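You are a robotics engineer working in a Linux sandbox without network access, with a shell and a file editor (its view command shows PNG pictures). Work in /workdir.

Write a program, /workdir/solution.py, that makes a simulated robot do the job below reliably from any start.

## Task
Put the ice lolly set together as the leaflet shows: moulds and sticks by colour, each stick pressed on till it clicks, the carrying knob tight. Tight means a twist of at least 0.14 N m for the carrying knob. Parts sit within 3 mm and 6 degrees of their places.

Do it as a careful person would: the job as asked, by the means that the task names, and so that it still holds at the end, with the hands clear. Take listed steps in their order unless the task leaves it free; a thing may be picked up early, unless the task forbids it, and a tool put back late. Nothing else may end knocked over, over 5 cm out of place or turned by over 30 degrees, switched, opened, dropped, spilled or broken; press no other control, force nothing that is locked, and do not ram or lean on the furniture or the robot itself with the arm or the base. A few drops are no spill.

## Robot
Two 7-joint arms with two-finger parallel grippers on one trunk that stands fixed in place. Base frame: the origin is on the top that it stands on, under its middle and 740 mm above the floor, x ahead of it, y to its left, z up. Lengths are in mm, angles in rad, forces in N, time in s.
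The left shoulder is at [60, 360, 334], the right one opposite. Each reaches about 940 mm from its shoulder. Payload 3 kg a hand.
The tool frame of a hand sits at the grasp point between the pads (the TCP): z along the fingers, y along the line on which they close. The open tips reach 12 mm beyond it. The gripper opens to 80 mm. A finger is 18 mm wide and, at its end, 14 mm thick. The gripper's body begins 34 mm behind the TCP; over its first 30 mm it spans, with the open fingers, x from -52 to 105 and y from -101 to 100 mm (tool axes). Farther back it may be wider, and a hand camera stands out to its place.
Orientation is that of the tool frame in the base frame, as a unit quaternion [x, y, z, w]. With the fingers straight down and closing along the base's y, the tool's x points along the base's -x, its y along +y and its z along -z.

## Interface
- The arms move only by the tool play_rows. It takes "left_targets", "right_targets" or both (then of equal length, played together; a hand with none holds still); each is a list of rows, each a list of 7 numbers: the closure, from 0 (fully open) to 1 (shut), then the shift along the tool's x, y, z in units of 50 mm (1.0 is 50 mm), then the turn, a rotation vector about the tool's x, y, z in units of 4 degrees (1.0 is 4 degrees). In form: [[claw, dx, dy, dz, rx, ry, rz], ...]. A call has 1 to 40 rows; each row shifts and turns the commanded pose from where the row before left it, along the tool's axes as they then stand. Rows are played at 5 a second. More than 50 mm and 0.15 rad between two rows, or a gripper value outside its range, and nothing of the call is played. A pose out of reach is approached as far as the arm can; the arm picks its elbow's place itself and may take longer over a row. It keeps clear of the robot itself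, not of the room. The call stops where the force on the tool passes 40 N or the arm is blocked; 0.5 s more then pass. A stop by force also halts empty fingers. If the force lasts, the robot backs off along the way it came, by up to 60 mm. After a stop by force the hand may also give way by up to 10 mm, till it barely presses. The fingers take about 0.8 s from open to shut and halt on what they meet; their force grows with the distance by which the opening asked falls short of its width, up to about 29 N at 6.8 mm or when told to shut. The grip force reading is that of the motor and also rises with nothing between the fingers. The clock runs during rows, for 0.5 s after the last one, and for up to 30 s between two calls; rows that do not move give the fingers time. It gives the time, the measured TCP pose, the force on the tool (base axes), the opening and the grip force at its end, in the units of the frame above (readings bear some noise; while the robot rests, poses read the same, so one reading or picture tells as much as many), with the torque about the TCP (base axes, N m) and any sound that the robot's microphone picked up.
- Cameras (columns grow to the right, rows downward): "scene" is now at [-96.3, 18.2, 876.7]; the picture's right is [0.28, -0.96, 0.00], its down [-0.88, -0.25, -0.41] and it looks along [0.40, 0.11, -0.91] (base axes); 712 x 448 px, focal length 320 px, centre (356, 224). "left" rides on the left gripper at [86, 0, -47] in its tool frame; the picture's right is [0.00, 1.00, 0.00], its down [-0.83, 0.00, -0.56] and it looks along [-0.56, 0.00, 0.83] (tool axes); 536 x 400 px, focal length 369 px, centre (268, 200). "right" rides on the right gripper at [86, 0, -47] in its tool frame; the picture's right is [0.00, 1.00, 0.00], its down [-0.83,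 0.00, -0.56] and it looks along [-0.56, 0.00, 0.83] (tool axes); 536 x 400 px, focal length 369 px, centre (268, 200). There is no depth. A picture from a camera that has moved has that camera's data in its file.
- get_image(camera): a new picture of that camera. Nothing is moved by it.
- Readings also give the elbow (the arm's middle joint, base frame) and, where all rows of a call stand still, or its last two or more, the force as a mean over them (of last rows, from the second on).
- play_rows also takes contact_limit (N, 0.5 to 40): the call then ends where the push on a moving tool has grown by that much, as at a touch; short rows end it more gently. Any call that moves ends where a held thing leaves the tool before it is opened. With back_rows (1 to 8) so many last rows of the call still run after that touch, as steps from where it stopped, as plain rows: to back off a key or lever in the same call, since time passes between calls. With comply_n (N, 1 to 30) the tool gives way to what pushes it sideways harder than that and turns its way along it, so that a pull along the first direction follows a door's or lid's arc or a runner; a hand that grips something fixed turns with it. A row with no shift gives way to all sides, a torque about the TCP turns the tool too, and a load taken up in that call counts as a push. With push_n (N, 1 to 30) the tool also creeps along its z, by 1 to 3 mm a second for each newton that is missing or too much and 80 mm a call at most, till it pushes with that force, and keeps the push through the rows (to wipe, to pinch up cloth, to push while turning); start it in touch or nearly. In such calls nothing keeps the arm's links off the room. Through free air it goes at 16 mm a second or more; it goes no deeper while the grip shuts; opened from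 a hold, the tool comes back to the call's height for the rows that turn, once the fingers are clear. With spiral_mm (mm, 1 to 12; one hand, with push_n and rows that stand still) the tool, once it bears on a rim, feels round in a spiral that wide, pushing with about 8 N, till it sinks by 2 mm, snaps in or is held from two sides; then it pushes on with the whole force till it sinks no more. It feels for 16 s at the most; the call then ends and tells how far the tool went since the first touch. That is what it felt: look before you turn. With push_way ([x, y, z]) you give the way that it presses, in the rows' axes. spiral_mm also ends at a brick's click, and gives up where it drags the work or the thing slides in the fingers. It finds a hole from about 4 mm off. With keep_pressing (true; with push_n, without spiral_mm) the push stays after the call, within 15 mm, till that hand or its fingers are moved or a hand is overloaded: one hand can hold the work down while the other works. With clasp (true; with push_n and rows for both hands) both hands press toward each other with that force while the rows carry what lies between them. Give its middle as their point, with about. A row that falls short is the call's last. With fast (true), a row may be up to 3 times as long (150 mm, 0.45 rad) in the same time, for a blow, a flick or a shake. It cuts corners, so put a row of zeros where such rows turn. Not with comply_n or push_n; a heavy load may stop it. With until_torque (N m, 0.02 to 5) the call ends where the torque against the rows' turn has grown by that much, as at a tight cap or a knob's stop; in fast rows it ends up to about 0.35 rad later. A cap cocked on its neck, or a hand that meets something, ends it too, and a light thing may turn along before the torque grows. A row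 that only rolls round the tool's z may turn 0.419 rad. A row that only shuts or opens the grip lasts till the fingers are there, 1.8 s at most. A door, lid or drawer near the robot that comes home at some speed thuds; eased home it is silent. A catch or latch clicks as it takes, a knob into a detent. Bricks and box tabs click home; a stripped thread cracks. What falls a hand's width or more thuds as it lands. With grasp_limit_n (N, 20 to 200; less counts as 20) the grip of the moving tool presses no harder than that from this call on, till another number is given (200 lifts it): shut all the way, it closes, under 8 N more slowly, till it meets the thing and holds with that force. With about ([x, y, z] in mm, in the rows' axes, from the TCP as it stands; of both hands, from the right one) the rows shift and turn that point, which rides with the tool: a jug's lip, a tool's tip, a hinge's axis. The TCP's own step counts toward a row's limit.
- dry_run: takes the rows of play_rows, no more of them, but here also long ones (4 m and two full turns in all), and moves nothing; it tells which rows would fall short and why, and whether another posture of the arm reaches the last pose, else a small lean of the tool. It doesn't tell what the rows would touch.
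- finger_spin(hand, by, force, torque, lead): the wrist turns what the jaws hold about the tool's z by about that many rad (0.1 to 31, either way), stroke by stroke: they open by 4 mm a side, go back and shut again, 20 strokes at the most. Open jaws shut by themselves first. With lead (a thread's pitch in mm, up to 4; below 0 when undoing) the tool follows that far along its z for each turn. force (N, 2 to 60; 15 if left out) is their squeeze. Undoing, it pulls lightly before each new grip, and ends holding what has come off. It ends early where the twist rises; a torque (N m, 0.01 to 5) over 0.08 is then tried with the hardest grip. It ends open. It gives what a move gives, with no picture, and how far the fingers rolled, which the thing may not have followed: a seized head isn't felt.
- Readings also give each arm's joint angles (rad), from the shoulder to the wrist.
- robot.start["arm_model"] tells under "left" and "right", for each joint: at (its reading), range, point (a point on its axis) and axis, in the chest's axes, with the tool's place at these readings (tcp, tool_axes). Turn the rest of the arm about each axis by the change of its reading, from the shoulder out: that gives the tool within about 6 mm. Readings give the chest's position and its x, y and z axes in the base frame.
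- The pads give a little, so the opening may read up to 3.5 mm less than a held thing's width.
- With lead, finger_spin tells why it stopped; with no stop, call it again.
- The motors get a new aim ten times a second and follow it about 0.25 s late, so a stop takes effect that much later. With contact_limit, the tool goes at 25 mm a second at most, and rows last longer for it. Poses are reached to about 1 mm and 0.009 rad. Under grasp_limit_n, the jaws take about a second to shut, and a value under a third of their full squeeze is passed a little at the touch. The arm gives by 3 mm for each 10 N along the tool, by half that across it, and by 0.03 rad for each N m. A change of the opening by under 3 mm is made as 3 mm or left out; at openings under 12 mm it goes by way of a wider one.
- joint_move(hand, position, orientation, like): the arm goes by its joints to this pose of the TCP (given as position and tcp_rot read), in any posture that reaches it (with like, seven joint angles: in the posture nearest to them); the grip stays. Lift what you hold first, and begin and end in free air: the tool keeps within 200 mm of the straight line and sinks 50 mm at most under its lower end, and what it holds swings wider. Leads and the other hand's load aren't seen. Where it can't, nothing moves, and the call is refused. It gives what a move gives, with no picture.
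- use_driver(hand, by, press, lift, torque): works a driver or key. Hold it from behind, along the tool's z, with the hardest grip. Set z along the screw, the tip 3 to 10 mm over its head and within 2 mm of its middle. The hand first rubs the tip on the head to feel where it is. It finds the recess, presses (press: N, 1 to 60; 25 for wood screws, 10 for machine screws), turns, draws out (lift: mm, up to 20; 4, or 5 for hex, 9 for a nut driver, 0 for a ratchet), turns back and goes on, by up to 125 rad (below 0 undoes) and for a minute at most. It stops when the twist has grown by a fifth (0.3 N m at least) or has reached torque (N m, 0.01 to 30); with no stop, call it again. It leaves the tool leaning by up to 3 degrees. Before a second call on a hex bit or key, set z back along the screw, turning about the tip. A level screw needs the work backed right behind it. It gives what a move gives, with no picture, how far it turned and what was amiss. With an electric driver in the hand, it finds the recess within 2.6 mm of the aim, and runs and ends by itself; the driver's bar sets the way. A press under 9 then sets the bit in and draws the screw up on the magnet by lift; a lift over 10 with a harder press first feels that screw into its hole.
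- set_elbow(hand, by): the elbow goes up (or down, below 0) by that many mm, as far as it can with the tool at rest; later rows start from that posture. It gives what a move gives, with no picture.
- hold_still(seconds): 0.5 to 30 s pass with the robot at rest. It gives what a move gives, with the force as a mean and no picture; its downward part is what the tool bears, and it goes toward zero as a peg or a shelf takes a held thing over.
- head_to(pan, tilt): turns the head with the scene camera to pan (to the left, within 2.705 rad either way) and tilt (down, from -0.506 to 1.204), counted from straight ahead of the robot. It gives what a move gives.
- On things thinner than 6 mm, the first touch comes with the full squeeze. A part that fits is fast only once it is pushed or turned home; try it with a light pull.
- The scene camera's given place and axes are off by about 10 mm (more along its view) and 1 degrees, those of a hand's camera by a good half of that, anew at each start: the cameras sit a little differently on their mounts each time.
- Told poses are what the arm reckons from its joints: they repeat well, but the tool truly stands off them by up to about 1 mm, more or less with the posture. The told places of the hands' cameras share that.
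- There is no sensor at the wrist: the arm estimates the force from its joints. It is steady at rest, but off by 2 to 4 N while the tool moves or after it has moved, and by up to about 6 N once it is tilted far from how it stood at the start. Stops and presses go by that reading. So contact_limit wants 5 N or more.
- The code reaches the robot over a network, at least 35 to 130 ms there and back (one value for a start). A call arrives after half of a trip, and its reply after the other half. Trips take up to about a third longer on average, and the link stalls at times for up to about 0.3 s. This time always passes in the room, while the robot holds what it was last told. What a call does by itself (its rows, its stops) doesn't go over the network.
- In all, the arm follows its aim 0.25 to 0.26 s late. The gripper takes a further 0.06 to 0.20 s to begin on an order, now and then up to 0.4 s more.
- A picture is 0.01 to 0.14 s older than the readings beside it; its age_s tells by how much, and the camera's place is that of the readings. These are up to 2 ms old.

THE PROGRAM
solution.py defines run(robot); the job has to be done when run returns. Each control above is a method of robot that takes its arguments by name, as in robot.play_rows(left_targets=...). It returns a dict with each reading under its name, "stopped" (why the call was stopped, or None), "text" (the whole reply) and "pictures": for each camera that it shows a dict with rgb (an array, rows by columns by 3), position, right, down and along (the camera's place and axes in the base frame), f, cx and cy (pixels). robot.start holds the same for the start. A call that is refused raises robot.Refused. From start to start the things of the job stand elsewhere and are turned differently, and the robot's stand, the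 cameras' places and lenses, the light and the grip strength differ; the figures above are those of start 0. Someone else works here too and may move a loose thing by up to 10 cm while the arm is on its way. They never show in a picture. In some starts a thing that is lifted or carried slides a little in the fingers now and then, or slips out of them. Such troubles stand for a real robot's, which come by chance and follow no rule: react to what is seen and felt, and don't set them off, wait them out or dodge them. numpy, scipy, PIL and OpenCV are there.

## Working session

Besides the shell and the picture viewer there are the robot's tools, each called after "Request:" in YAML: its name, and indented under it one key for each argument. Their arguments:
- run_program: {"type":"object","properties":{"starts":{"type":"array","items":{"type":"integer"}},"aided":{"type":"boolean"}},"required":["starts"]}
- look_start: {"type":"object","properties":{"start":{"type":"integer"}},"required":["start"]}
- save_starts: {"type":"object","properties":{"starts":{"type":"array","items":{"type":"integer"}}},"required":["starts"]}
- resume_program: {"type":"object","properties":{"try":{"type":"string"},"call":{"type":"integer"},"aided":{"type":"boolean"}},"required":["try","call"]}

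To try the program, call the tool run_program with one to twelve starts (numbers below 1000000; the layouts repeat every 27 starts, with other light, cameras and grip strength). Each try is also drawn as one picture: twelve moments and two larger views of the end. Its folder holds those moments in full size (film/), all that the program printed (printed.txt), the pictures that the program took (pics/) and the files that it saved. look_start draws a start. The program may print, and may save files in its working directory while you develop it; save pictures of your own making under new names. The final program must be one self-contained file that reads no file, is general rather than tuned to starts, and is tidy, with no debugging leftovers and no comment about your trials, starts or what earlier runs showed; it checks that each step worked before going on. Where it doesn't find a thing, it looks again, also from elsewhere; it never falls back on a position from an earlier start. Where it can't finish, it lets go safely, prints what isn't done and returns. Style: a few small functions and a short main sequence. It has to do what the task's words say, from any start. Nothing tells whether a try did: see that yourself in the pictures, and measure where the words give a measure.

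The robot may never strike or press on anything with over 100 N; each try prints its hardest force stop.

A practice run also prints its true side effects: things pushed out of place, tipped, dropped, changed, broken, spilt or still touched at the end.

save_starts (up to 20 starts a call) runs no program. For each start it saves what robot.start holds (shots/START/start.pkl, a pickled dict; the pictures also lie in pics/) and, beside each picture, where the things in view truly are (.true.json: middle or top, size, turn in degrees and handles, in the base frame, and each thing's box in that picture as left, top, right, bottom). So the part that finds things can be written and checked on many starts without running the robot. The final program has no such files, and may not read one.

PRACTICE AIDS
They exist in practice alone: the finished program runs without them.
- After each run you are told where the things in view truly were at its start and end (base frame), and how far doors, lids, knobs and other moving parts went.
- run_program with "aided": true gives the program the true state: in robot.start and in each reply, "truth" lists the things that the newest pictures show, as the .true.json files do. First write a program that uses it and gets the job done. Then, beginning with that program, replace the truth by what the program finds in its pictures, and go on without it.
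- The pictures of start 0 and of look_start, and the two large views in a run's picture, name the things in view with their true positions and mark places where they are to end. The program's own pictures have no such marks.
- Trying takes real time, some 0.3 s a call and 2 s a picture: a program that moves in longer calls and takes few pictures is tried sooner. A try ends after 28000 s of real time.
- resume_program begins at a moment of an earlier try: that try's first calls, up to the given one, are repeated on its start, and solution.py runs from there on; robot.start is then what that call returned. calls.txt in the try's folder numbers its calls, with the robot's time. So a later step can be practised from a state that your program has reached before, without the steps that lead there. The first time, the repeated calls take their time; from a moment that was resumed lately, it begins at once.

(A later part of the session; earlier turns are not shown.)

```bash
cd /workdir; ls -la . src; wc -l src/*.py; cat build.sh
```

```text
.:
total 116
drwxr-xr-x  8 agent agent  4096 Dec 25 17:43 .
drwxr-xr-x 22 root  root   4096 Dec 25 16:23 ..
-rw-r--r--  1 agent agent  3442 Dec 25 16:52 base.py
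-rwxr-xr-x  1 agent agent   163 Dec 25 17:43 build.sh
-rw-r--r--  1 agent agent  3361 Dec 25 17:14 collect_main.py
-rw-r--r--  1 agent agent   711 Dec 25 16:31 crop.py
-rw-r--r--  1 agent agent  3869 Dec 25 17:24 dev.py
-rw-r--r--  1 agent agent  1920 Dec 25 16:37 kin.py
-rw-r--r--  1 agent agent   614 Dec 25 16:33 mont.py
drwxr-xr-x  2 agent agent  4096 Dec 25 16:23 pics
drwxr-xr-x 21 agent agent  4096 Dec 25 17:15 runs
drwxr-xr-x 42 agent agent  4096 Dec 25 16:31 shots
-rw-r--r--  1 agent agent 27277 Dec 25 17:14 solution.py
drwxr-xr-x  2 agent agent  4096 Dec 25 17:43 src
drwxr-xr-x  3 agent agent  4096 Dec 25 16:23 start0
-rw-r--r--  1 agent agent  2908 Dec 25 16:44 t1.py
-rw-r--r--  1 agent agent   579 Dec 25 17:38 test_find.py
-rw-r--r--  1 agent agent  1158 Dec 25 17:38 test_near.py
-rw-r--r--  1 agent agent  1218 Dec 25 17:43 test_plan.py
drwxr-xr-x  2 agent agent  4096 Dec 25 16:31 v
-rw-r--r--  1 agent agent  2807 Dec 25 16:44 vis.py

src:
total 84
drwxr-xr-x 2 agent agent  4096 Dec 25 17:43 .
drwxr-xr-x 8 agent agent  4096 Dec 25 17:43 ..
-rw-r--r-- 1 agent agent 17994 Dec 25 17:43 1_geometry.py
-rw-r--r-- 1 agent agent 17074 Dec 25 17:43 2_vision.py
-rw-r--r-- 1 agent agent  9672 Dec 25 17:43 3_motion.py
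-rw-r--r-- 1 agent agent  6165 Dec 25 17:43 4_table.py
-rw-r--r-- 1 agent agent 13194 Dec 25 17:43 5_job.py
  402 src/1_geometry.py
  322 src/2_vision.py
  207 src/3_motion.py
  144 src/4_table.py
  299 src/5_job.py
 1374 total
#!/bin/bash
# build.sh [dev]  -> solution.py
cd /workdir; cat src/[1-9]_*.py > solution.py
[ -n "$1" ] && cat "$1" >> solution.py
python -m py_compile solution.py
```

```bash
cd /workdir; cat src/1_geometry.py
```

```text
"""Assemble the ice lolly set: six moulds, six sticks and the carrying knob, in the leaflet's order.

Lengths are in mm and, unless a name says otherwise, in the robot's base frame.
"""
from dataclasses import dataclass, field, replace
from itertools import product

import cv2
import numpy as np
from scipy.ndimage import gaussian_filter
from scipy.spatial.transform import Rotation

# ---------------------------------------------------------------- geometry

EX, EY, UP = np.eye(3)
DOWN = np.diag([-1.0, 1.0, -1.0])
norm = np.linalg.norm


def unit(v):
    return v / np.maximum(norm(v, axis=-1, keepdims=True), 1e-9)


def turn(axis, degrees):
    return Rotation.from_rotvec(np.radians(degrees) * np.asarray(axis, float)).as_matrix()


def angle(a, b):
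    return np.degrees(np.arccos(np.clip(unit(a) @ unit(b), -1, 1)))


def frame(axis, toward=EX):
    """Axes (as columns) with z along `axis` and x as near to `toward` as may be."""
    y = np.cross(axis, toward)
    y = unit(y if norm(y) > 1e-6 else np.cross(axis, toward + [0.3, 0.5, 0.7]))
    return np.stack([np.cross(y, axis), y, axis], 1)


def outside(excess):
    """Signed distance to a box, given by how much a point exceeds it along each axis."""
    return norm(np.maximum(excess, 0), axis=-1) + np.minimum(excess.max(-1), 0)


# Outlines of the round things as (height, radius), from their lower end up.
PROFILES = {
    "mould": [(0, 10.7), (1.2, 12), (25.5, 12), (29.5, 15), (48, 15), (52, 18), (73.4, 18), (73.5, 19),
              (75, 19)],
    "stick": [(-0.3, 1.8), (1, 3), (35.4, 3), (35.5, 13), (41.4, 14.8), (41.5, 21.9), (46.7, 22.6),
              (46.8, 8.2), (53, 7), (65, 7.8), (73, 7.3), (75.7, 5.3)],
    "knob": [(0.2, 8.4), (0.8, 8.9), (17, 8.9), (25, 7), (56.5, 7), (64.8, 18.4), (80, 18.5), (82, 16.2)],
    "socket": [(13.5, 18.6), (17, 16.5), (35, 16.6)],
    "plate": [(0, 86.6), (10, 86.4), (12, 85)],
    "post": [(12.8, 15.5), (19, 10.8), (50.4, 10.8), (50.5, 3.9), (64, 3.9)],
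    "pin": [(0, 3.5), (30, 3.5)],
}
PROFILES = {kind: np.array(rows, float) for kind, rows in PROFILES.items()}
# Rings (height, radius) that show on their upper faces.
RINGS = {"mould": [(75, 16)], "socket": [(34, 12.3)], "stick": [(46.7, 20.5)]}
# The same things as stacks of cylinders (from, to, radius), for keeping clear of them.
DRUMS = {
    "mould": [(0, 28, 12), (28, 50, 15), (50, 75, 18.6)],
    "stick": [(0, 36, 3), (36, 42, 14.5), (41.5, 46.5, 22.5), (46, 76, 7.7)],
    "knob": [(0, 62, 8.6), (61, 82, 19)],
    "socket": [(12, 35, 17)],
    "plate": [(0, 12, 87)],
    "post": [(12, 50, 11), (50, 64, 4)],
    "pin": [(0, 30, 3.5)],
}
BLOCKS = {"mould holder": (210, 210, 16), "stick holder": (150, 210, 44), "leaflet": (193, 411, 265)}
SOCKET_ORDER = ("yellow", "green", "blue", "purple", "white", "red")
SOCKET_CIRCLE = 62
SEAT_HEIGHT = {"mould": 12.3, "stick": 45.3, "knob": 50}


def cylindric(height, radius, bearing):
    return np.stack(np.broadcast_arrays(radius * np.cos(bearing), radius * np.sin(bearing), height), -1)


def flanks(profile):
    """Height, radius and slope at places all along a profile's sides."""
    rows = []
    for low, high in zip(profile, profile[1:]):
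        count = int((high - low)[0] / 2.4)
        rows += [(*(low + (high - low) * (i + 0.5) / count), (high - low)[1] / (high - low)[0])
                 for i in range(count)]
    return np.array(rows).T


def rims(kind):
    """A profile's outer corners as (height, radius, normals of the two faces, whether it is sharp)."""
    profile = np.vstack([PROFILES[kind][0] * [1, 0], PROFILES[kind], PROFILES[kind][-1] * [1, 0]])
    normals = unit(np.diff(profile, axis=0)) @ [[0, 1], [-1, 0]]
    found = [(*ring, np.array([[1.0, 0], [1, 0]]), True) for ring in RINGS.get(kind, ())]
    for corner, before, after in zip(profile[1:], normals, normals[1:]):
        if before[1] * after[0] - before[0] * after[1] > 0.2:
            found.append((*corner, np.array([before, after]), before @ after < 0.5))
    return found


FLANKS = {kind: flanks(profile) for kind, profile in PROFILES.items()}
RIMS = {kind: rims(kind) for kind in PROFILES}


@dataclass(eq=False)
class Round:
    """A round thing: `foot` is the middle of its lower end, `axis` points to its upper end."""
    kind: str
    colour: str
    foot: np.ndarray
    axis: np.ndarray = field(default_factory=UP.copy)

    @property
    def key(self):
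        return self.kind, self.colour

    @property
    def name(self):
        return "carrying knob" if self.kind == "knob" else f"{self.colour} {self.kind}"

    @property
    def middle(self):
        return self.at(PROFILES[self.kind][[0, -1], 0].mean())

    def pieces(self):
        return [self]

    def at(self, height):
        return self.foot + height * self.axis

    def moved(self, rotation, shift):
        return replace(self, foot=rotation @ self.foot + shift, axis=rotation @ self.axis)

    def polar(self, points):
        offset = points - self.foot
        height = offset @ self.axis
        return height, np.sqrt(np.maximum((offset * offset).sum(-1) - height ** 2, 0))

    def contains(self, points):
        height, radius = self.polar(points)
        return radius < np.interp(height, *PROFILES[self.kind].T, left=0, right=0) - 0.2

    def outline(self, eye):
        """Points on the edges that it may show to an eye, with the edges' directions."""
        axes = frame(self.axis, eye - self.foot)
        away, _, above = (eye - self.foot) @ axes
        height, radius, slope = FLANKS[self.kind]
        cosine = (radius + slope * (above - height)) / max(away, 1e-6)
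        grazed = np.tile(abs(cosine) < 0.98, 2)
        bearing = np.arccos(np.clip(cosine, -1, 1))
        bearing, (height, radius, slope) = np.append(bearing, -bearing), np.tile(FLANKS[self.kind], 2)
        points = [cylindric(height, radius, bearing)[grazed]]
        ways = [cylindric(np.ones_like(slope), slope, bearing)[grazed]]
        for height, radius, normals, sharp in RIMS[self.kind]:
            bearing = np.linspace(0, 2 * np.pi, int(np.clip(radius * 2.4, 8, 60)), endpoint=False)
            facing = np.stack([np.full_like(bearing, above - height), away * np.cos(bearing) - radius], 1)
            faces_seen = (facing @ normals.T > 0).sum(1)
            bearing = bearing[(faces_seen == 1) | (faces_seen == 2) & sharp]
            points.append(cylindric(height, radius, bearing))
            ways.append(cylindric(0, 1, bearing + np.pi / 2))
        return self.foot + np.vstack(points) @ axes.T, np.vstack(ways) @ axes.T

    def patches(self):
        """(colour, points, weight): where its colour is to be seen, and where not."""
        profile = PROFILES[self.kind]
        heights = np.linspace(profile[0, 0] + 3, profile[-1, 0] - 3, 54)
        if self.kind == "stick":
            heights[::3] = 44
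        if self.kind == "mould" and self.axis[2] > 0.8:  # seen from above, its glossy side mirrors the table
            heights[:] = 74
        radii, bearings = np.interp(heights, *profile.T), np.arange(54) * 2.4
        inner = cylindric(heights, np.maximum(radii - 3, 0), bearings)
        outer = cylindric(heights.mean() + 1.2 * (heights - heights.mean()), radii + 8, bearings)
        return [(self.colour, self.foot + points @ frame(self.axis).T, weight)
                for points, weight in ((inner, 1), (outer, -0.6))]

    def distance(self, points):
        height, radius = self.polar(points)
        return np.min([outside(np.stack([abs(height - (low + high) / 2) - (high - low) / 2,
                                         radius - r], -1)) for low, high, r in DRUMS[self.kind]], 0)


class Standing:
    """Something that stands flat on the table, with its `foot` there and turned by `yaw` degrees."""

    @property
    def middle(self):
        return self.foot

    def moved(self, rotation, shift):
        return replace(self, foot=rotation @ self.foot + shift,
                       yaw=self.yaw + np.degrees(np.arctan2(rotation[1, 0], rotation[0, 0])))


@dataclass(eq=False)
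class Block(Standing):
    """A holder or the leaflet, which is a wedge that leans back."""
    kind: str
    foot: np.ndarray
    yaw: float = 0.0

    def pieces(self):
        return [self]

    def face(self, across):
        """Points of the upper face, given from -1 to 1 along its two sides."""
        length, width, height = BLOCKS[self.kind]
        u, v = np.asarray(across, float).T
        z = height * (u + 1) / 2 if self.kind == "leaflet" else np.full_like(u, height)
        return self.foot + np.stack([u * length / 2, v * width / 2, z], 1) @ turn(UP, self.yaw).T

    def outline(self, eye):
        steps = np.linspace(-0.95, 0.95, 24)
        across = np.array([pair for end, step in product((-1, 1), steps) for pair in ((end, step), (step, end))])
        points = self.face(across)
        return points, unit(self.face(across + (abs(across) < 1) * 0.01) - points)

    def patches(self):
        steps = np.linspace(-1, 1, 14)
        border = np.array([pair for end, step in product((-1, 1), steps) for pair in ((end, step), (step, end))])
        margin = 24 / np.array(BLOCKS[self.kind][:2])
        inner, outer = self.face(border * (1 - margin)), self.face(border * (1 + margin))
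        colour = "white" if self.kind == "leaflet" else "wood"
        return [(colour, inner[inner[:, 2] < 90], 1), (colour, outer[outer[:, 2] < 90], -1)]

    def contains(self, points):
        return self.distance(points) < (-4 if self.kind == "leaflet" else -0.2)

    def distance(self, points):
        size = np.array(BLOCKS[self.kind], float)
        local = (points - self.foot) @ turn(UP, self.yaw) - UP * size[2] / 2
        box = outside(abs(local) - size / 2)
        if self.kind != "leaflet":
            return box
        return np.maximum(box, local @ unit(np.array([-size[2], 0, size[0]])) - 3)


@dataclass(eq=False)
class Stand(Standing):
    """The stand with the (kind, colour) of all that is on it."""
    foot: np.ndarray
    yaw: float = 0.0
    fitted: tuple = ()

    def socket(self, colour):
        if colour not in SOCKET_ORDER:
            return self.foot
        bearing = np.radians(self.yaw + 60 * SOCKET_ORDER.index(colour))
        return self.foot + SOCKET_CIRCLE * np.array([np.cos(bearing), np.sin(bearing), 0])

    def seat(self, kind, colour):
        return Round(kind, colour, self.socket(colour) + UP * SEAT_HEIGHT[kind])

    def patches(self):
        bearings = np.arange(8) * np.pi / 4
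        return [(colour, self.socket(colour) + cylindric(87 if ("mould", colour) in self.fitted else 32, 15, bearings),
                 0.2) for colour in SOCKET_ORDER if colour != "white"]

    def pieces(self):
        return ([Round("plate", "white", self.foot), Round("post", "grey", self.foot)]
                + [Round("socket", colour, self.socket(colour)) for colour in SOCKET_ORDER]
                + [self.seat(*part) for part in self.fitted])


# ---------------------------------------------------------------- the arm's shape and joints

LOW = np.array([-2.862, -1.728, -2.862, 0.105, -2.862, -0.576, -3.648])
HIGH = np.array([2.862, 1.728, 2.862, 3.037, 2.862, 3.124, 2.077])
MIRROR = {"left": np.array([-1, 1, -1, 1, -1, 1, -1]), "right": np.ones(7)}
SHOULDER = {"left": np.array([60.0, 360, 334]), "right": np.array([60.0, -360, 334])}
UPPER_ARM, FOREARM, HAND = np.array([[82.5, 0, 316], [-82.5, 0, 384], [-88, 0, 207]])
CAMERA = np.array([86.0, 0, -47])


def joint(axis, radians):
    """Rotation matrices about a base axis (0, 1 or 2) for an array of angles."""
    i, j = (axis + 1) % 3, (axis + 2) % 3
    matrix = np.zeros(np.shape(radians) + (3, 3))
    matrix[..., axis, axis] = 1
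    matrix[..., i, i] = matrix[..., j, j] = np.cos(radians)
    matrix[..., j, i] = np.sin(radians)
    matrix[..., i, j] = -np.sin(radians)
    return matrix


def forward(side, posture):
    """Tool position, tool axes and balls (x, y, z, radius) that cover the arm's links."""
    q = np.asarray(posture) * MIRROR[side]
    base = joint(2, q[..., 0])
    upper = base @ joint(1, q[..., 1]) @ joint(2, q[..., 2])
    lower = upper @ joint(1, q[..., 3])
    twisted = lower @ joint(2, q[..., 4])
    hand = twisted @ joint(1, q[..., 5])
    elbow = SHOULDER[side] + upper @ UPPER_ARM
    wrist = elbow + lower @ FOREARM
    links = [(SHOULDER[side], base, [(0, -65, 0, 65), (0, 65, 0, 65)]),
             (SHOULDER[side], upper, [(0, 0, 120, 65), (0, 0, 220, 62)]),
             (elbow, lower, [(0, -50, 0, 62), (0, 50, 0, 62), (-82, 0, 100, 62), (-82, 0, 170, 58)]),
             (wrist, twisted, [(0, 45, -150, 48), (0, 80, -75, 40), (0, 65, 0, 58), (0, -10, 0, 55)]),
             (wrist, hand, [(-88, 0, -35, 50), (-88, 0, 25, 50)])]
    balls = []
    for origin, axes, local in links:
        for *centre, radius in local:
            place = origin + axes @ np.array(centre, float)
            balls.append(np.concatenate([place, np.full(place.shape[:-1] + (1,), radius)], -1))
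    return wrist + hand @ HAND, hand @ joint(2, q[..., 6]), np.stack(balls, -2)


def postures(side, position, axes, count=90):
    """All postures that put the tool at this pose, for `count` settings of the last joint."""
    roll = np.linspace(LOW[6], HIGH[6], count) * MIRROR[side][6]
    hand = axes @ joint(2, -roll)
    span = position - hand @ HAND - SHOULDER[side]
    a, b = norm(UPPER_ARM), norm(FOREARM)
    with np.errstate(invalid="ignore"):
        bend = (np.arccos(((span ** 2).sum(1) - a * a - b * b) / (2 * a * b))
                + np.arcsin(UPPER_ARM[0] / a) - np.arcsin(FOREARM[0] / b))
        in_forearm = UPPER_ARM @ joint(1, bend) + FOREARM
        in_hand = np.einsum("nji,nj->ni", hand, span)
        spread = np.arccos(in_forearm[:, 2] / np.hypot(in_hand[:, 0], in_hand[:, 2]))
    found = []
    for way in (1, -1):
        nod = (np.arctan2(-in_hand[:, 0], in_hand[:, 2]) + way * spread + 1) % (2 * np.pi) - 1
        seen = np.einsum("nij,nj->ni", joint(1, nod), in_hand) * np.sign(in_forearm[:, :1])
        twist = -np.arctan2(seen[:, 1], seen[:, 0])
        upper = hand @ joint(1, -nod) @ joint(2, -twist) @ joint(1, -bend)
        for lean in (1, -1):
            found.append(np.stack([np.arctan2(lean * upper[:, 1, 2], lean * upper[:, 0, 2]),
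                                   lean * np.arccos(np.clip(upper[:, 2, 2], -1, 1)),
                                   np.arctan2(lean * upper[:, 2, 1], -lean * upper[:, 2, 0]),
                                   bend, twist, nod, roll], 1))
    found = np.vstack(found) * MIRROR[side]
    return found[((found >= LOW) & (found <= HIGH)).all(1)]


def strain(posture):
    """How awkward a posture is: near the joints' ends, or far from elbow up and wrist straight."""
    room = np.minimum(posture - LOW, HIGH - posture)
    return ((np.maximum(0.4 - room, 0) ** 2).sum(-1) * 25 + 0.5 * posture[..., 2] ** 2
            + 0.15 * posture[..., 4] ** 2 + 0.1 * posture[..., 0] ** 2
            + 3 * np.maximum(0.9 - posture[..., 3], 0))


def finger_balls(gap):
    """Balls (x, y, z, radius) in the tool frame that cover the fingers at this opening."""
    finger = [(x, y, z, 3) for x, y, z in product((-6.5, 0, 6.5), (3, 7.5, 12), (9, 4, -1, -6))]
    finger += [(x, y + slant, z, 4) for x, y, (z, slant)
               in product((-6.5, 0, 6.5), (5, 12), ((-12, 2), (-18, 5), (-24, 8), (-31, 10)))]
    return np.array([(x, way * (gap / 2 + y), z, r) for way in (1, -1) for x, y, z, r in finger])


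def hand_balls(gap):
    """The same for the whole hand, with its camera."""
    balls = [(x, y, -44, 10) for x, y in product((-11, 0, 11), np.linspace(-92, 92, 21))]
    balls += [(x, y, z, 16) for x, y, z in product((-15, 15), np.linspace(-87, 87, 10), (-68, -97))]
    balls += [(-41, y, z, 14) for y, z in product((-8, 8), (-58, -75))]
    balls += [(91, 0, -57, 26), (62, 0, -73, 12), (45, 0, -84, 12), (0, 0, -140, 47),
              (0, 68, -135, 26), (0, -68, -135, 26)]
    return np.vstack([finger_balls(gap), balls])


def part_balls(part):
    """Balls that cover a round part."""
    rim = frame(part.axis)[:, :2] @ [np.cos(np.arange(10) * np.pi / 5), np.sin(np.arange(10) * np.pi / 5)]
    balls = []
    for low, high, radius in DRUMS[part.kind]:
        size = min(radius, (high - low) / 2, 8)
        for height in np.linspace(low + size, high - size, 1 + int((high - low) / size / 1.5)):
            spokes = rim.T * (radius - size) if radius > size + 1 else np.zeros((1, 3))
            balls += [(*(part.at(height) + spoke), size) for spoke in spokes]
    return np.array(balls)


def carried(balls, position, axes):
    """Balls given in a tool frame, in the base frame (for one pose or an array of poses)."""
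    centres = np.asarray(position)[..., None, :] + balls[:, :3] @ np.swapaxes(axes, -1, -2)
    return np.concatenate([centres, np.broadcast_to(balls[:, 3:], centres.shape[:-1] + (1,))], -1)


def clearance(balls, things):
    """The least distance from the balls to the table and these things."""
    centres = balls[..., :3]
    gaps = centres[..., 2] - balls[..., 3]
    near = gaps < 180
    for thing in things:
        if isinstance(thing, Block):
            gaps = np.minimum(gaps, thing.distance(centres) - balls[..., 3])
            continue
        close = near & (norm(centres[..., :2] - thing.foot[:2], axis=-1) < balls[..., 3] + 130)
        gaps[close] = np.minimum(gaps[close], thing.distance(centres[close]) - balls[..., 3][close])
    return gaps.min(-1)


def separation(balls, others):
    """The least distance between two sets of balls."""
    apart = norm(balls[..., None, :3] - others[:, :3], axis=-1) - balls[..., None, 3] - others[:, 3]
    return apart.min((-1, -2))


# Balls that cover the mast with its foot, and the two arm bases.
TRUNK = np.array([(0, 0, 25, 58), (25, 0, 80, 56)] + [(0, 0, z, 34) for z in range(130, 900, 35)]
                 + [(60, y, z, r) for y in (-360, 360)
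                    for z, r in ((0, 100), (80, 78), (160, 68), (240, 66), (334, 68))], float)
```

```bash
cd /workdir; cat src/2_vision.py
```

```text
# ---------------------------------------------------------------- seeing

# Each colour as a line, from pale to deep, in (log red/green, log green/blue) beside the table's colour.
HUES = {"table": ((0.01, 0.0), (0.02, 0.03)), "wood": ((0.04, 0.18), (0.13, 0.3)),
        "neutral": ((-0.1, -0.12), (-0.2, -0.3)), "yellow": ((-0.03, 0.45), (0.2, 2)),
        "red": ((0.35, 0.05), (1.6, -0.1)), "purple": ((0.05, -0.42), (0.6, -1.1)),
        "blue": ((-0.3, -0.42), (-1, -0.8)), "green": ((-0.25, 0.25), (-1.2, 0.8))}


def hue_tables():
    """For each colour, how likely a pixel is of it, over a grid of hues from -2 to 2."""
    grid = np.stack(np.meshgrid(*[np.linspace(-2, 2, 201)] * 2), -1)
    odds = {}
    for colour, (pale, deep) in HUES.items():
        way = np.subtract(deep, pale)
        share = np.clip((grid - pale) @ way / (way @ way), 0, 1)
        odds[colour] = np.exp(-norm(grid - pale - share[..., None] * way, axis=-1) / 0.04)
    return {colour: (odd / sum(odds.values())).astype(np.float32) for colour, odd in odds.items()}


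HUE_TABLES = hue_tables()


@dataclass
class Camera:
    """How a hand's camera truly sits (shift in mm, turn in degrees, in its own axes), and its colour cast."""
    error: np.ndarray = field(default_factory=lambda: np.zeros(6))
    cast: np.ndarray = None
    calibrated: bool = False


def sample(image, pixels):
    pixels = np.asarray(pixels, np.float32)
    return cv2.remap(image, pixels[..., 0], pixels[..., 1], cv2.INTER_LINEAR, borderMode=cv2.BORDER_REPLICATE)


KNEE=.09;CH=6;LU=.5
def contrast(one, other):
    """How much two tones differ; hue counts for more than brightness, which shadows change too."""
    mean, change = (one + other) / 2, other - one
    lighter = (change * unit(mean + 10)).sum(-1) ** 2
    return np.sqrt(CH * np.maximum((change ** 2).sum(-1) - lighter, 0) + LU * lighter) / (norm(mean, axis=-1) + 60)


class View:
    """A picture with the place that it was taken from; `fingers` are balls that may cover some of it."""

    def __init__(self, picture, camera, fingers):
        self.camera, self.fingers = camera, fingers
        self.focus, self.centre = picture["f"], np.array([picture["cx"], picture["cy"]]) - 0.5
        self.told_eye = np.array(picture["position"], float)
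        self.told_axes = Rotation.from_matrix([picture[way] for way in ("right", "down", "along")]).as_matrix()
        self.tone = cv2.GaussianBlur(picture["rgb"].astype(np.float32), (0, 0), 0.7)
        shade = np.log(self.tone + 10)
        hue = shade[..., :2] - shade[..., 1:]
        if camera.cast is None:
            camera.cast = np.median(hue, (0, 1))
        self.hue, self.light = hue - camera.cast, shade[..., 1] - np.median(shade[..., 1])
        self.settle()

    def settle(self):
        """Take the camera's error as it is now known into account."""
        self.eye = self.told_eye + self.camera.error[:3] @ self.told_axes
        self.axes = turn(self.camera.error[3:], 1).T @ self.told_axes
        self.clear = np.zeros(self.tone.shape[:2], np.uint8)
        self.clear[3:-3, 3:-3] = 1
        depths = (self.fingers[:, :3] - self.eye) @ self.axes[2]
        for ball, depth in zip(self.fingers[depths > 20], depths[depths > 20]):
            spot = self.pixels(ball[:3]).round().astype(int).tolist()
            cv2.circle(self.clear, spot, int(self.focus * (ball[3] + 1.5) / depth), 0, -1)

    def pixels(self, points):
        local = (points - self.eye) @ self.axes.T
        return self.centre + self.focus * local[..., :2] / np.maximum(local[..., 2:], 1)

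    def clear_of(self, block):
        """The pixels that show neither the fingers nor this block."""
        points = block.face(list(product(np.linspace(-1.03, 1.03, 9), repeat=2)))
        points = np.vstack([points, points * [1, 1, 0]])
        pixels = self.pixels(points[(points - self.eye) @ self.axes[2] > 30]).astype(np.int32)
        mask = self.clear.copy()
        return cv2.fillConvexPoly(mask, cv2.convexHull(pixels), 0) if len(pixels) > 2 else mask

    def merit(self, point):
        """How much of a thing at this point the picture tells."""
        near = self.pixels(point + 25 * np.vstack([np.eye(3), -np.eye(3)]))
        return sample(self.clear, near[None]).mean() / norm(point - self.eye)

    def coloured(self, colour, shaded=0.0):
        """How likely each pixel is of this colour; in the shade, white and grey take on the table's hue."""
        table = HUE_TABLES.get(colour, HUE_TABLES["neutral"] + np.float32(shaded) * HUE_TABLES["table"])
        odds = sample(table, (self.hue + 2) * 50)
        if colour == "white":
            odds *= np.interp(self.light, (-0.3, 0.2), (0.7, 1))
        if colour == "grey":
            odds *= np.interp(self.light, (0, 0.35), (1, 0.2))
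        return odds

    def shows(self, points, things):
        """Which of the points are in the picture and not behind one of these things."""
        shown = sample(self.clear, self.pixels(points)[None])[0] > 0
        ways = unit(self.eye - points)
        rays = points[:, None] + ways[:, None] * (1.2 + np.linspace(0, 11, 50) ** 2 * 1.3)[:, None]
        reach = norm(points - points.mean(0), axis=1).max()
        for thing in things:
            if isinstance(thing, Round):
                aside = norm(np.cross(thing.middle - points.mean(0), unit(self.eye - points.mean(0))))
                if aside > reach + (90 if thing.kind == "plate" else 50):
                    continue
            shown[shown] = ~thing.contains(rays[shown]).any(1)
        return shown

    def edges_across(self, pixels, normals, reach):
        """Where edges lie on short lines through the pixels: offsets, and how clear the edge is at each."""
        steps = np.arange(-reach - 1, reach + 1.01, 0.5)
        along = normals @ [[0, 1], [-1, 0]]
        lines = pixels[:, None] + steps[:, None] * normals[:, None]
        tones = sum(sample(self.tone, lines + side * along[:, None]) for side in (-1.5, 0, 1.5)) / 3
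        slope, step = contrast(tones[:, :-2], tones[:, 2:]), contrast(tones[:, :-4], tones[:, 4:])
        before, here, after = slope[:, :-2], slope[:, 1:-1], slope[:, 2:]
        between = np.clip((before - after) / np.minimum(before - 2 * here + after, -1e-6), -1, 1)
        return steps[2:-2] + between / 4, ((here >= before) & (here > after)) * step ** 2 / (step ** 2 + KNEE ** 2)


def edge_terms(thing, view, around, reach):
    """For each visible point of the thing's outline: how it shifts in the picture when the thing or
    the camera shifts and turns, and the edges that lie near it."""
    points, ways = map(np.vstack, zip(*(piece.outline(view.eye) for piece in thing.pieces())))
    shown = view.shows(points, thing.pieces() + around)
    if shown.sum() < 2:
        return None
    points, ways = points[shown], ways[shown]
    pixels = view.pixels(points)
    normals = unit(view.pixels(points + 0.1 * ways) - pixels) @ [[0, 1], [-1, 0]]
    shift = np.stack([((view.pixels(points + 0.1 * way) - pixels) * normals).sum(1) * 10 for way in np.eye(3)], 1)
    slopes = np.hstack([shift, np.radians(np.cross(points - thing.middle, shift)), -shift @ view.axes.T,
                        -np.radians(np.cross(points - view.eye, shift)) @ view.axes.T])
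    return slopes, *view.edges_across(pixels, normals, reach)


def rough_step(slopes, clarity, reach):
    """The best of many random changes of the unknowns, drawn ever closer round the best so far."""
    random = np.random.default_rng(0)
    best = np.zeros((1, slopes.shape[1]))
    thin = slice(None, None, 1 + len(slopes) // 250)
    for count, scatter, blur in ((5000, 1, 5), (2500, 0.35, 3.5), (1500, 0.15, 2.2)):
        fits = cv2.GaussianBlur(clarity[thin].astype(np.float32), (0, 0), blur, sigmaY=0.01)
        trials = best[np.arange(count) % len(best)] + scatter * random.normal(size=(count, best.shape[1]))
        columns = np.clip((trials @ slopes[thin].T + reach) * 2 - 0.5, 0, fits.shape[1] - 1).astype(int)
        best = trials[np.argsort(-fits[np.arange(len(fits)), columns].sum(1))[:25]]
    return best[0]


def fine_step(slopes, offsets, clarity, step, so_far):
    """The change of the unknowns, near `step`, that lays the outline on the edges."""
    for width in np.geomspace(1.8, 0.8, 8):
        weights = clarity * np.exp(-0.5 * ((offsets - (slopes @ step)[:, None]) / width) ** 2)
        weights /= (weights.sum(1, keepdims=True) + 0.15) * width ** 2 * 3
        step = np.linalg.solve((slopes.T * weights.sum(1)) @ slopes + np.eye(len(step)),
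                               slopes.T @ (weights * offsets).sum(1) - so_far)
    return step


def refine(thing, views, spread, around=(), axes=np.eye(3), camera_spread=np.zeros(6), reaches=(12, 5, 3)):
    """Lay a thing's outline on the edges in the views.

    `spread` tells how far it may be off (mm along and degrees about `axes`); with `camera_spread` the
    views' camera is corrected as well. Returns the thing and the share of its outline that lies on edges.
    """
    scale = np.diag(np.append(spread, camera_spread).astype(float))
    scale[:3, :3], scale[3:6, 3:6] = axes @ scale[:3, :3], axes @ scale[3:6, 3:6]
    total = np.zeros(12)
    for reach in reaches:
        terms = [term for term in (edge_terms(thing, view, list(around), reach) for view in views) if term]
        if not terms:
            return thing, 0.0
        slopes, offsets, clarity = map(np.vstack, zip(*terms))
        step = rough_step(slopes @ scale * min(reach / reaches[0] * 1.5, 1), clarity, reach) * min(reach / reaches[0] * 1.5, 1) if reach > 6 else 0 * total
        step = fine_step(slopes @ scale, offsets, clarity, step, total)
        total += step
        change = scale @ step
        spin = turn(change[3:6], 1)
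        thing = thing.moved(spin, thing.middle + change[:3] - spin @ thing.middle)
        if np.any(camera_spread):
            views[0].camera.error = views[0].camera.error + change[6:]
            for view in views:
                view.settle()
    misses = offsets - (slopes @ change)[:, None]
    return thing, (clarity * np.exp(-0.5 * misses ** 2)).max(1).sum() / (len(misses) + 8)


class Volume:
    """The colours that some views agree on, on a grid over the table."""
    CORNER, EXTENT = np.array([-40.0, -680, 0]), np.array([760, 1400, 104])

    def __init__(self, views, step, leaflet=None):
        """With the leaflet given, it is left out, and so are wide colourless areas such as the floor."""
        self.views, self.step, self.leaflet, self.known = views, step, leaflet, {}
        ticks = [np.arange(low, low + size + 1, step, dtype=np.float32) for low, size in zip(self.CORNER, self.EXTENT)]
        self.points = np.stack(np.meshgrid(*ticks, indexing="ij"), -1)
        self.shape = self.points.shape[:3]
        self.pixels = [view.pixels(self.points.reshape(self.shape[0], -1, 3)).astype(np.float32) for view in views]
        self.masks = [view.clear_of(leaflet) if leaflet else view.clear for view in views]
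        self.count = sum(map(sample, self.masks, self.pixels))

    def of(self, colour):
        if colour not in self.known:
            total = 0
            for view, mask, pixels in zip(self.views, self.masks, self.pixels):
                odds = view.coloured(colour) * mask
                if self.leaflet and colour not in HUES:
                    size = int(100 * view.focus / view.eye[2])
                    odds *= np.interp(cv2.blur(odds, (size, size)), (0.25, 0.55), (1, 0.35))
                total += sample(cv2.GaussianBlur(odds, (0, 0), self.step / 4), pixels)
            self.known[colour] = (total / (self.count + np.float32(0.5))).reshape(self.shape)
        return self.known[colour]

    def spots(self, colour, taken):
        """The grid cells (as flat indices) with the most marked patches of a colour, away from taken places."""
        size = 8 / self.step
        dense = gaussian_filter(self.of(colour)[..., :int(90 / self.step)], size).max(2)
        marked = dense - 0.7 * gaussian_filter(dense, 4 * size)
        marked[taken(self.points[:, :, 3])] = -1
        return np.argsort(-marked.ravel())[:1200]

    def search(self, candidates, cells=None, count=4):
        """Slide the candidates, given about the origin, over the table; returns the best fits that differ."""
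        cells = np.arange(self.shape[0] * self.shape[1]) if cells is None else cells
        strides = np.array([self.shape[1] * self.shape[2], self.shape[2], 1])
        scores = np.zeros((len(candidates), len(cells)), np.float32)
        for score, candidate in zip(scores, candidates):
            for colour, points, weight in candidate.patches():
                offsets = np.round(points / self.step).astype(int)
                offsets[:, 2] = offsets[:, 2].clip(0, self.shape[2] - 1)
                places = cells * self.shape[2] + (offsets @ strides)[:, None]
                score += weight * self.of(colour).take(places, mode="clip").mean(0)
        shifts = self.points[:, :, 0].reshape(-1, 3)[cells]
        ways = np.array([getattr(candidate, "axis", UP) for candidate in candidates])
        found = []
        for _ in range(count):
            best, cell = np.unravel_index(scores.argmax(), scores.shape)
            found.append((scores[best, cell], candidates[best].moved(np.eye(3), shifts[cell])))
            scores[np.ix_(ways @ ways[best] > 0.8, norm(shifts - shifts[cell], axis=1) < 25)] = -1
        return found


def resting(kind, colour, tilts):
    """A part over the origin, at these tilts and all bearings, at the heights that it may rest at."""
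    profile = PROFILES[kind]
    candidates = []
    for tilt in tilts:
        lowest = (profile @ [np.cos(np.radians(tilt)), -np.sin(np.radians(tilt))]).min()
        for bearing in np.linspace(0, 360, max(1, round(18 * np.sin(np.radians(tilt)))), endpoint=False):
            axis = turn(UP, bearing) @ turn(EY, tilt) @ UP
            for floor in (0, 4, 8, 16) if tilt < 20 else (0, 8, 16, 44):
                candidates.append(Round(kind, colour, UP * (floor - lowest) - axis * [38, 38, 0], axis))
    return candidates


def colour_share(part, views, around):
    """How much of what is to be seen of a part has its colour."""
    points = part.patches()[0][1]
    odds = [sample(view.coloured(part.colour, 0.6), view.pixels(points)[None])[0][view.shows(points, around)]
            for view in views]
    return np.concatenate(odds).sum() / (sum(map(len, odds)) + 10)


def rests(part, around):
    """Whether a part could rest there: on something, and not sunk into it but for its lower end."""
    balls = part_balls(part)
    upper = balls[part.polar(balls[:, :3])[0] > 38]
    return clearance(balls, around).min() < 6 and clearance(upper, around).min() > -7


def match(guess, views, around, spread=(3, 3, 3, 7, 7, 7), reaches=(12, 7, 3), axes=np.eye(3)):
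    """A part near the guess as the views show it, with a score from 0 to 1 for how well it matches them."""
    views = sorted(views, key=lambda view: -view.merit(guess.middle))[:5]
    part, edges = refine(guess, views, spread, around, axes, reaches=reaches)
    return edges * np.sqrt(colour_share(part, views, around)), part


def find_part(kind, colour, volume, around):
    """The best match for a part anywhere on the table."""
    rivals = [thing for thing in around if thing.kind in ("socket", "post", *SEAT_HEIGHT) and thing.colour == colour]

    def taken(points):
        near = [norm((points - thing.middle)[..., :2], axis=-1) < 20 for thing in rivals]
        near.append(volume.leaflet.distance(points) < 0)
        return np.any(near + [norm(points[..., :2] - ball[:2], axis=-1) < ball[3] for ball in TRUNK], 0)

    cells = volume.spots(colour, taken)
    best = 0.0, None
    for tilts in ((0,), (12, 30, 65, 82, 100, 119, 180)):
        for _, guess in volume.search(resting(kind, colour, tilts), cells, 8):
            score, part = match(guess, volume.views, around)
            if DEBUG: print('      ', tilts[0], round(_, 2), guess.middle, guess.axis, '->', part.middle, part.axis, round(score, 2),rests(part, around))
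            if score > best[0] and rests(part, around):
                best = score, part
            if best[0] > 0.52:
                return best
    return best


def find_parts(wanted, views, around):
    """Those of the wanted (kind, colour) that the views show; where two claim one spot, the better has it."""
    volume, found = Volume(views, 4, next(thing for thing in around if thing.kind == "leaflet")), []
    claims = {key: find_part(*key, volume, around) for key in wanted}
    while claims:
        key = max(claims, key=lambda key: claims[key][0])
        score, part = claims.pop(key)
        if score < 0.3:
            break
        part.score=score
        found.append(part)
        for other, (score, rival) in claims.items():
            if score < 0.4 or norm(rival.middle - part.middle) < 30:
                if score == 0 or norm(rival.middle - part.middle) < 90:
                    claims[other] = find_part(*other, volume, around + found)
    return found
DEBUG=False
```

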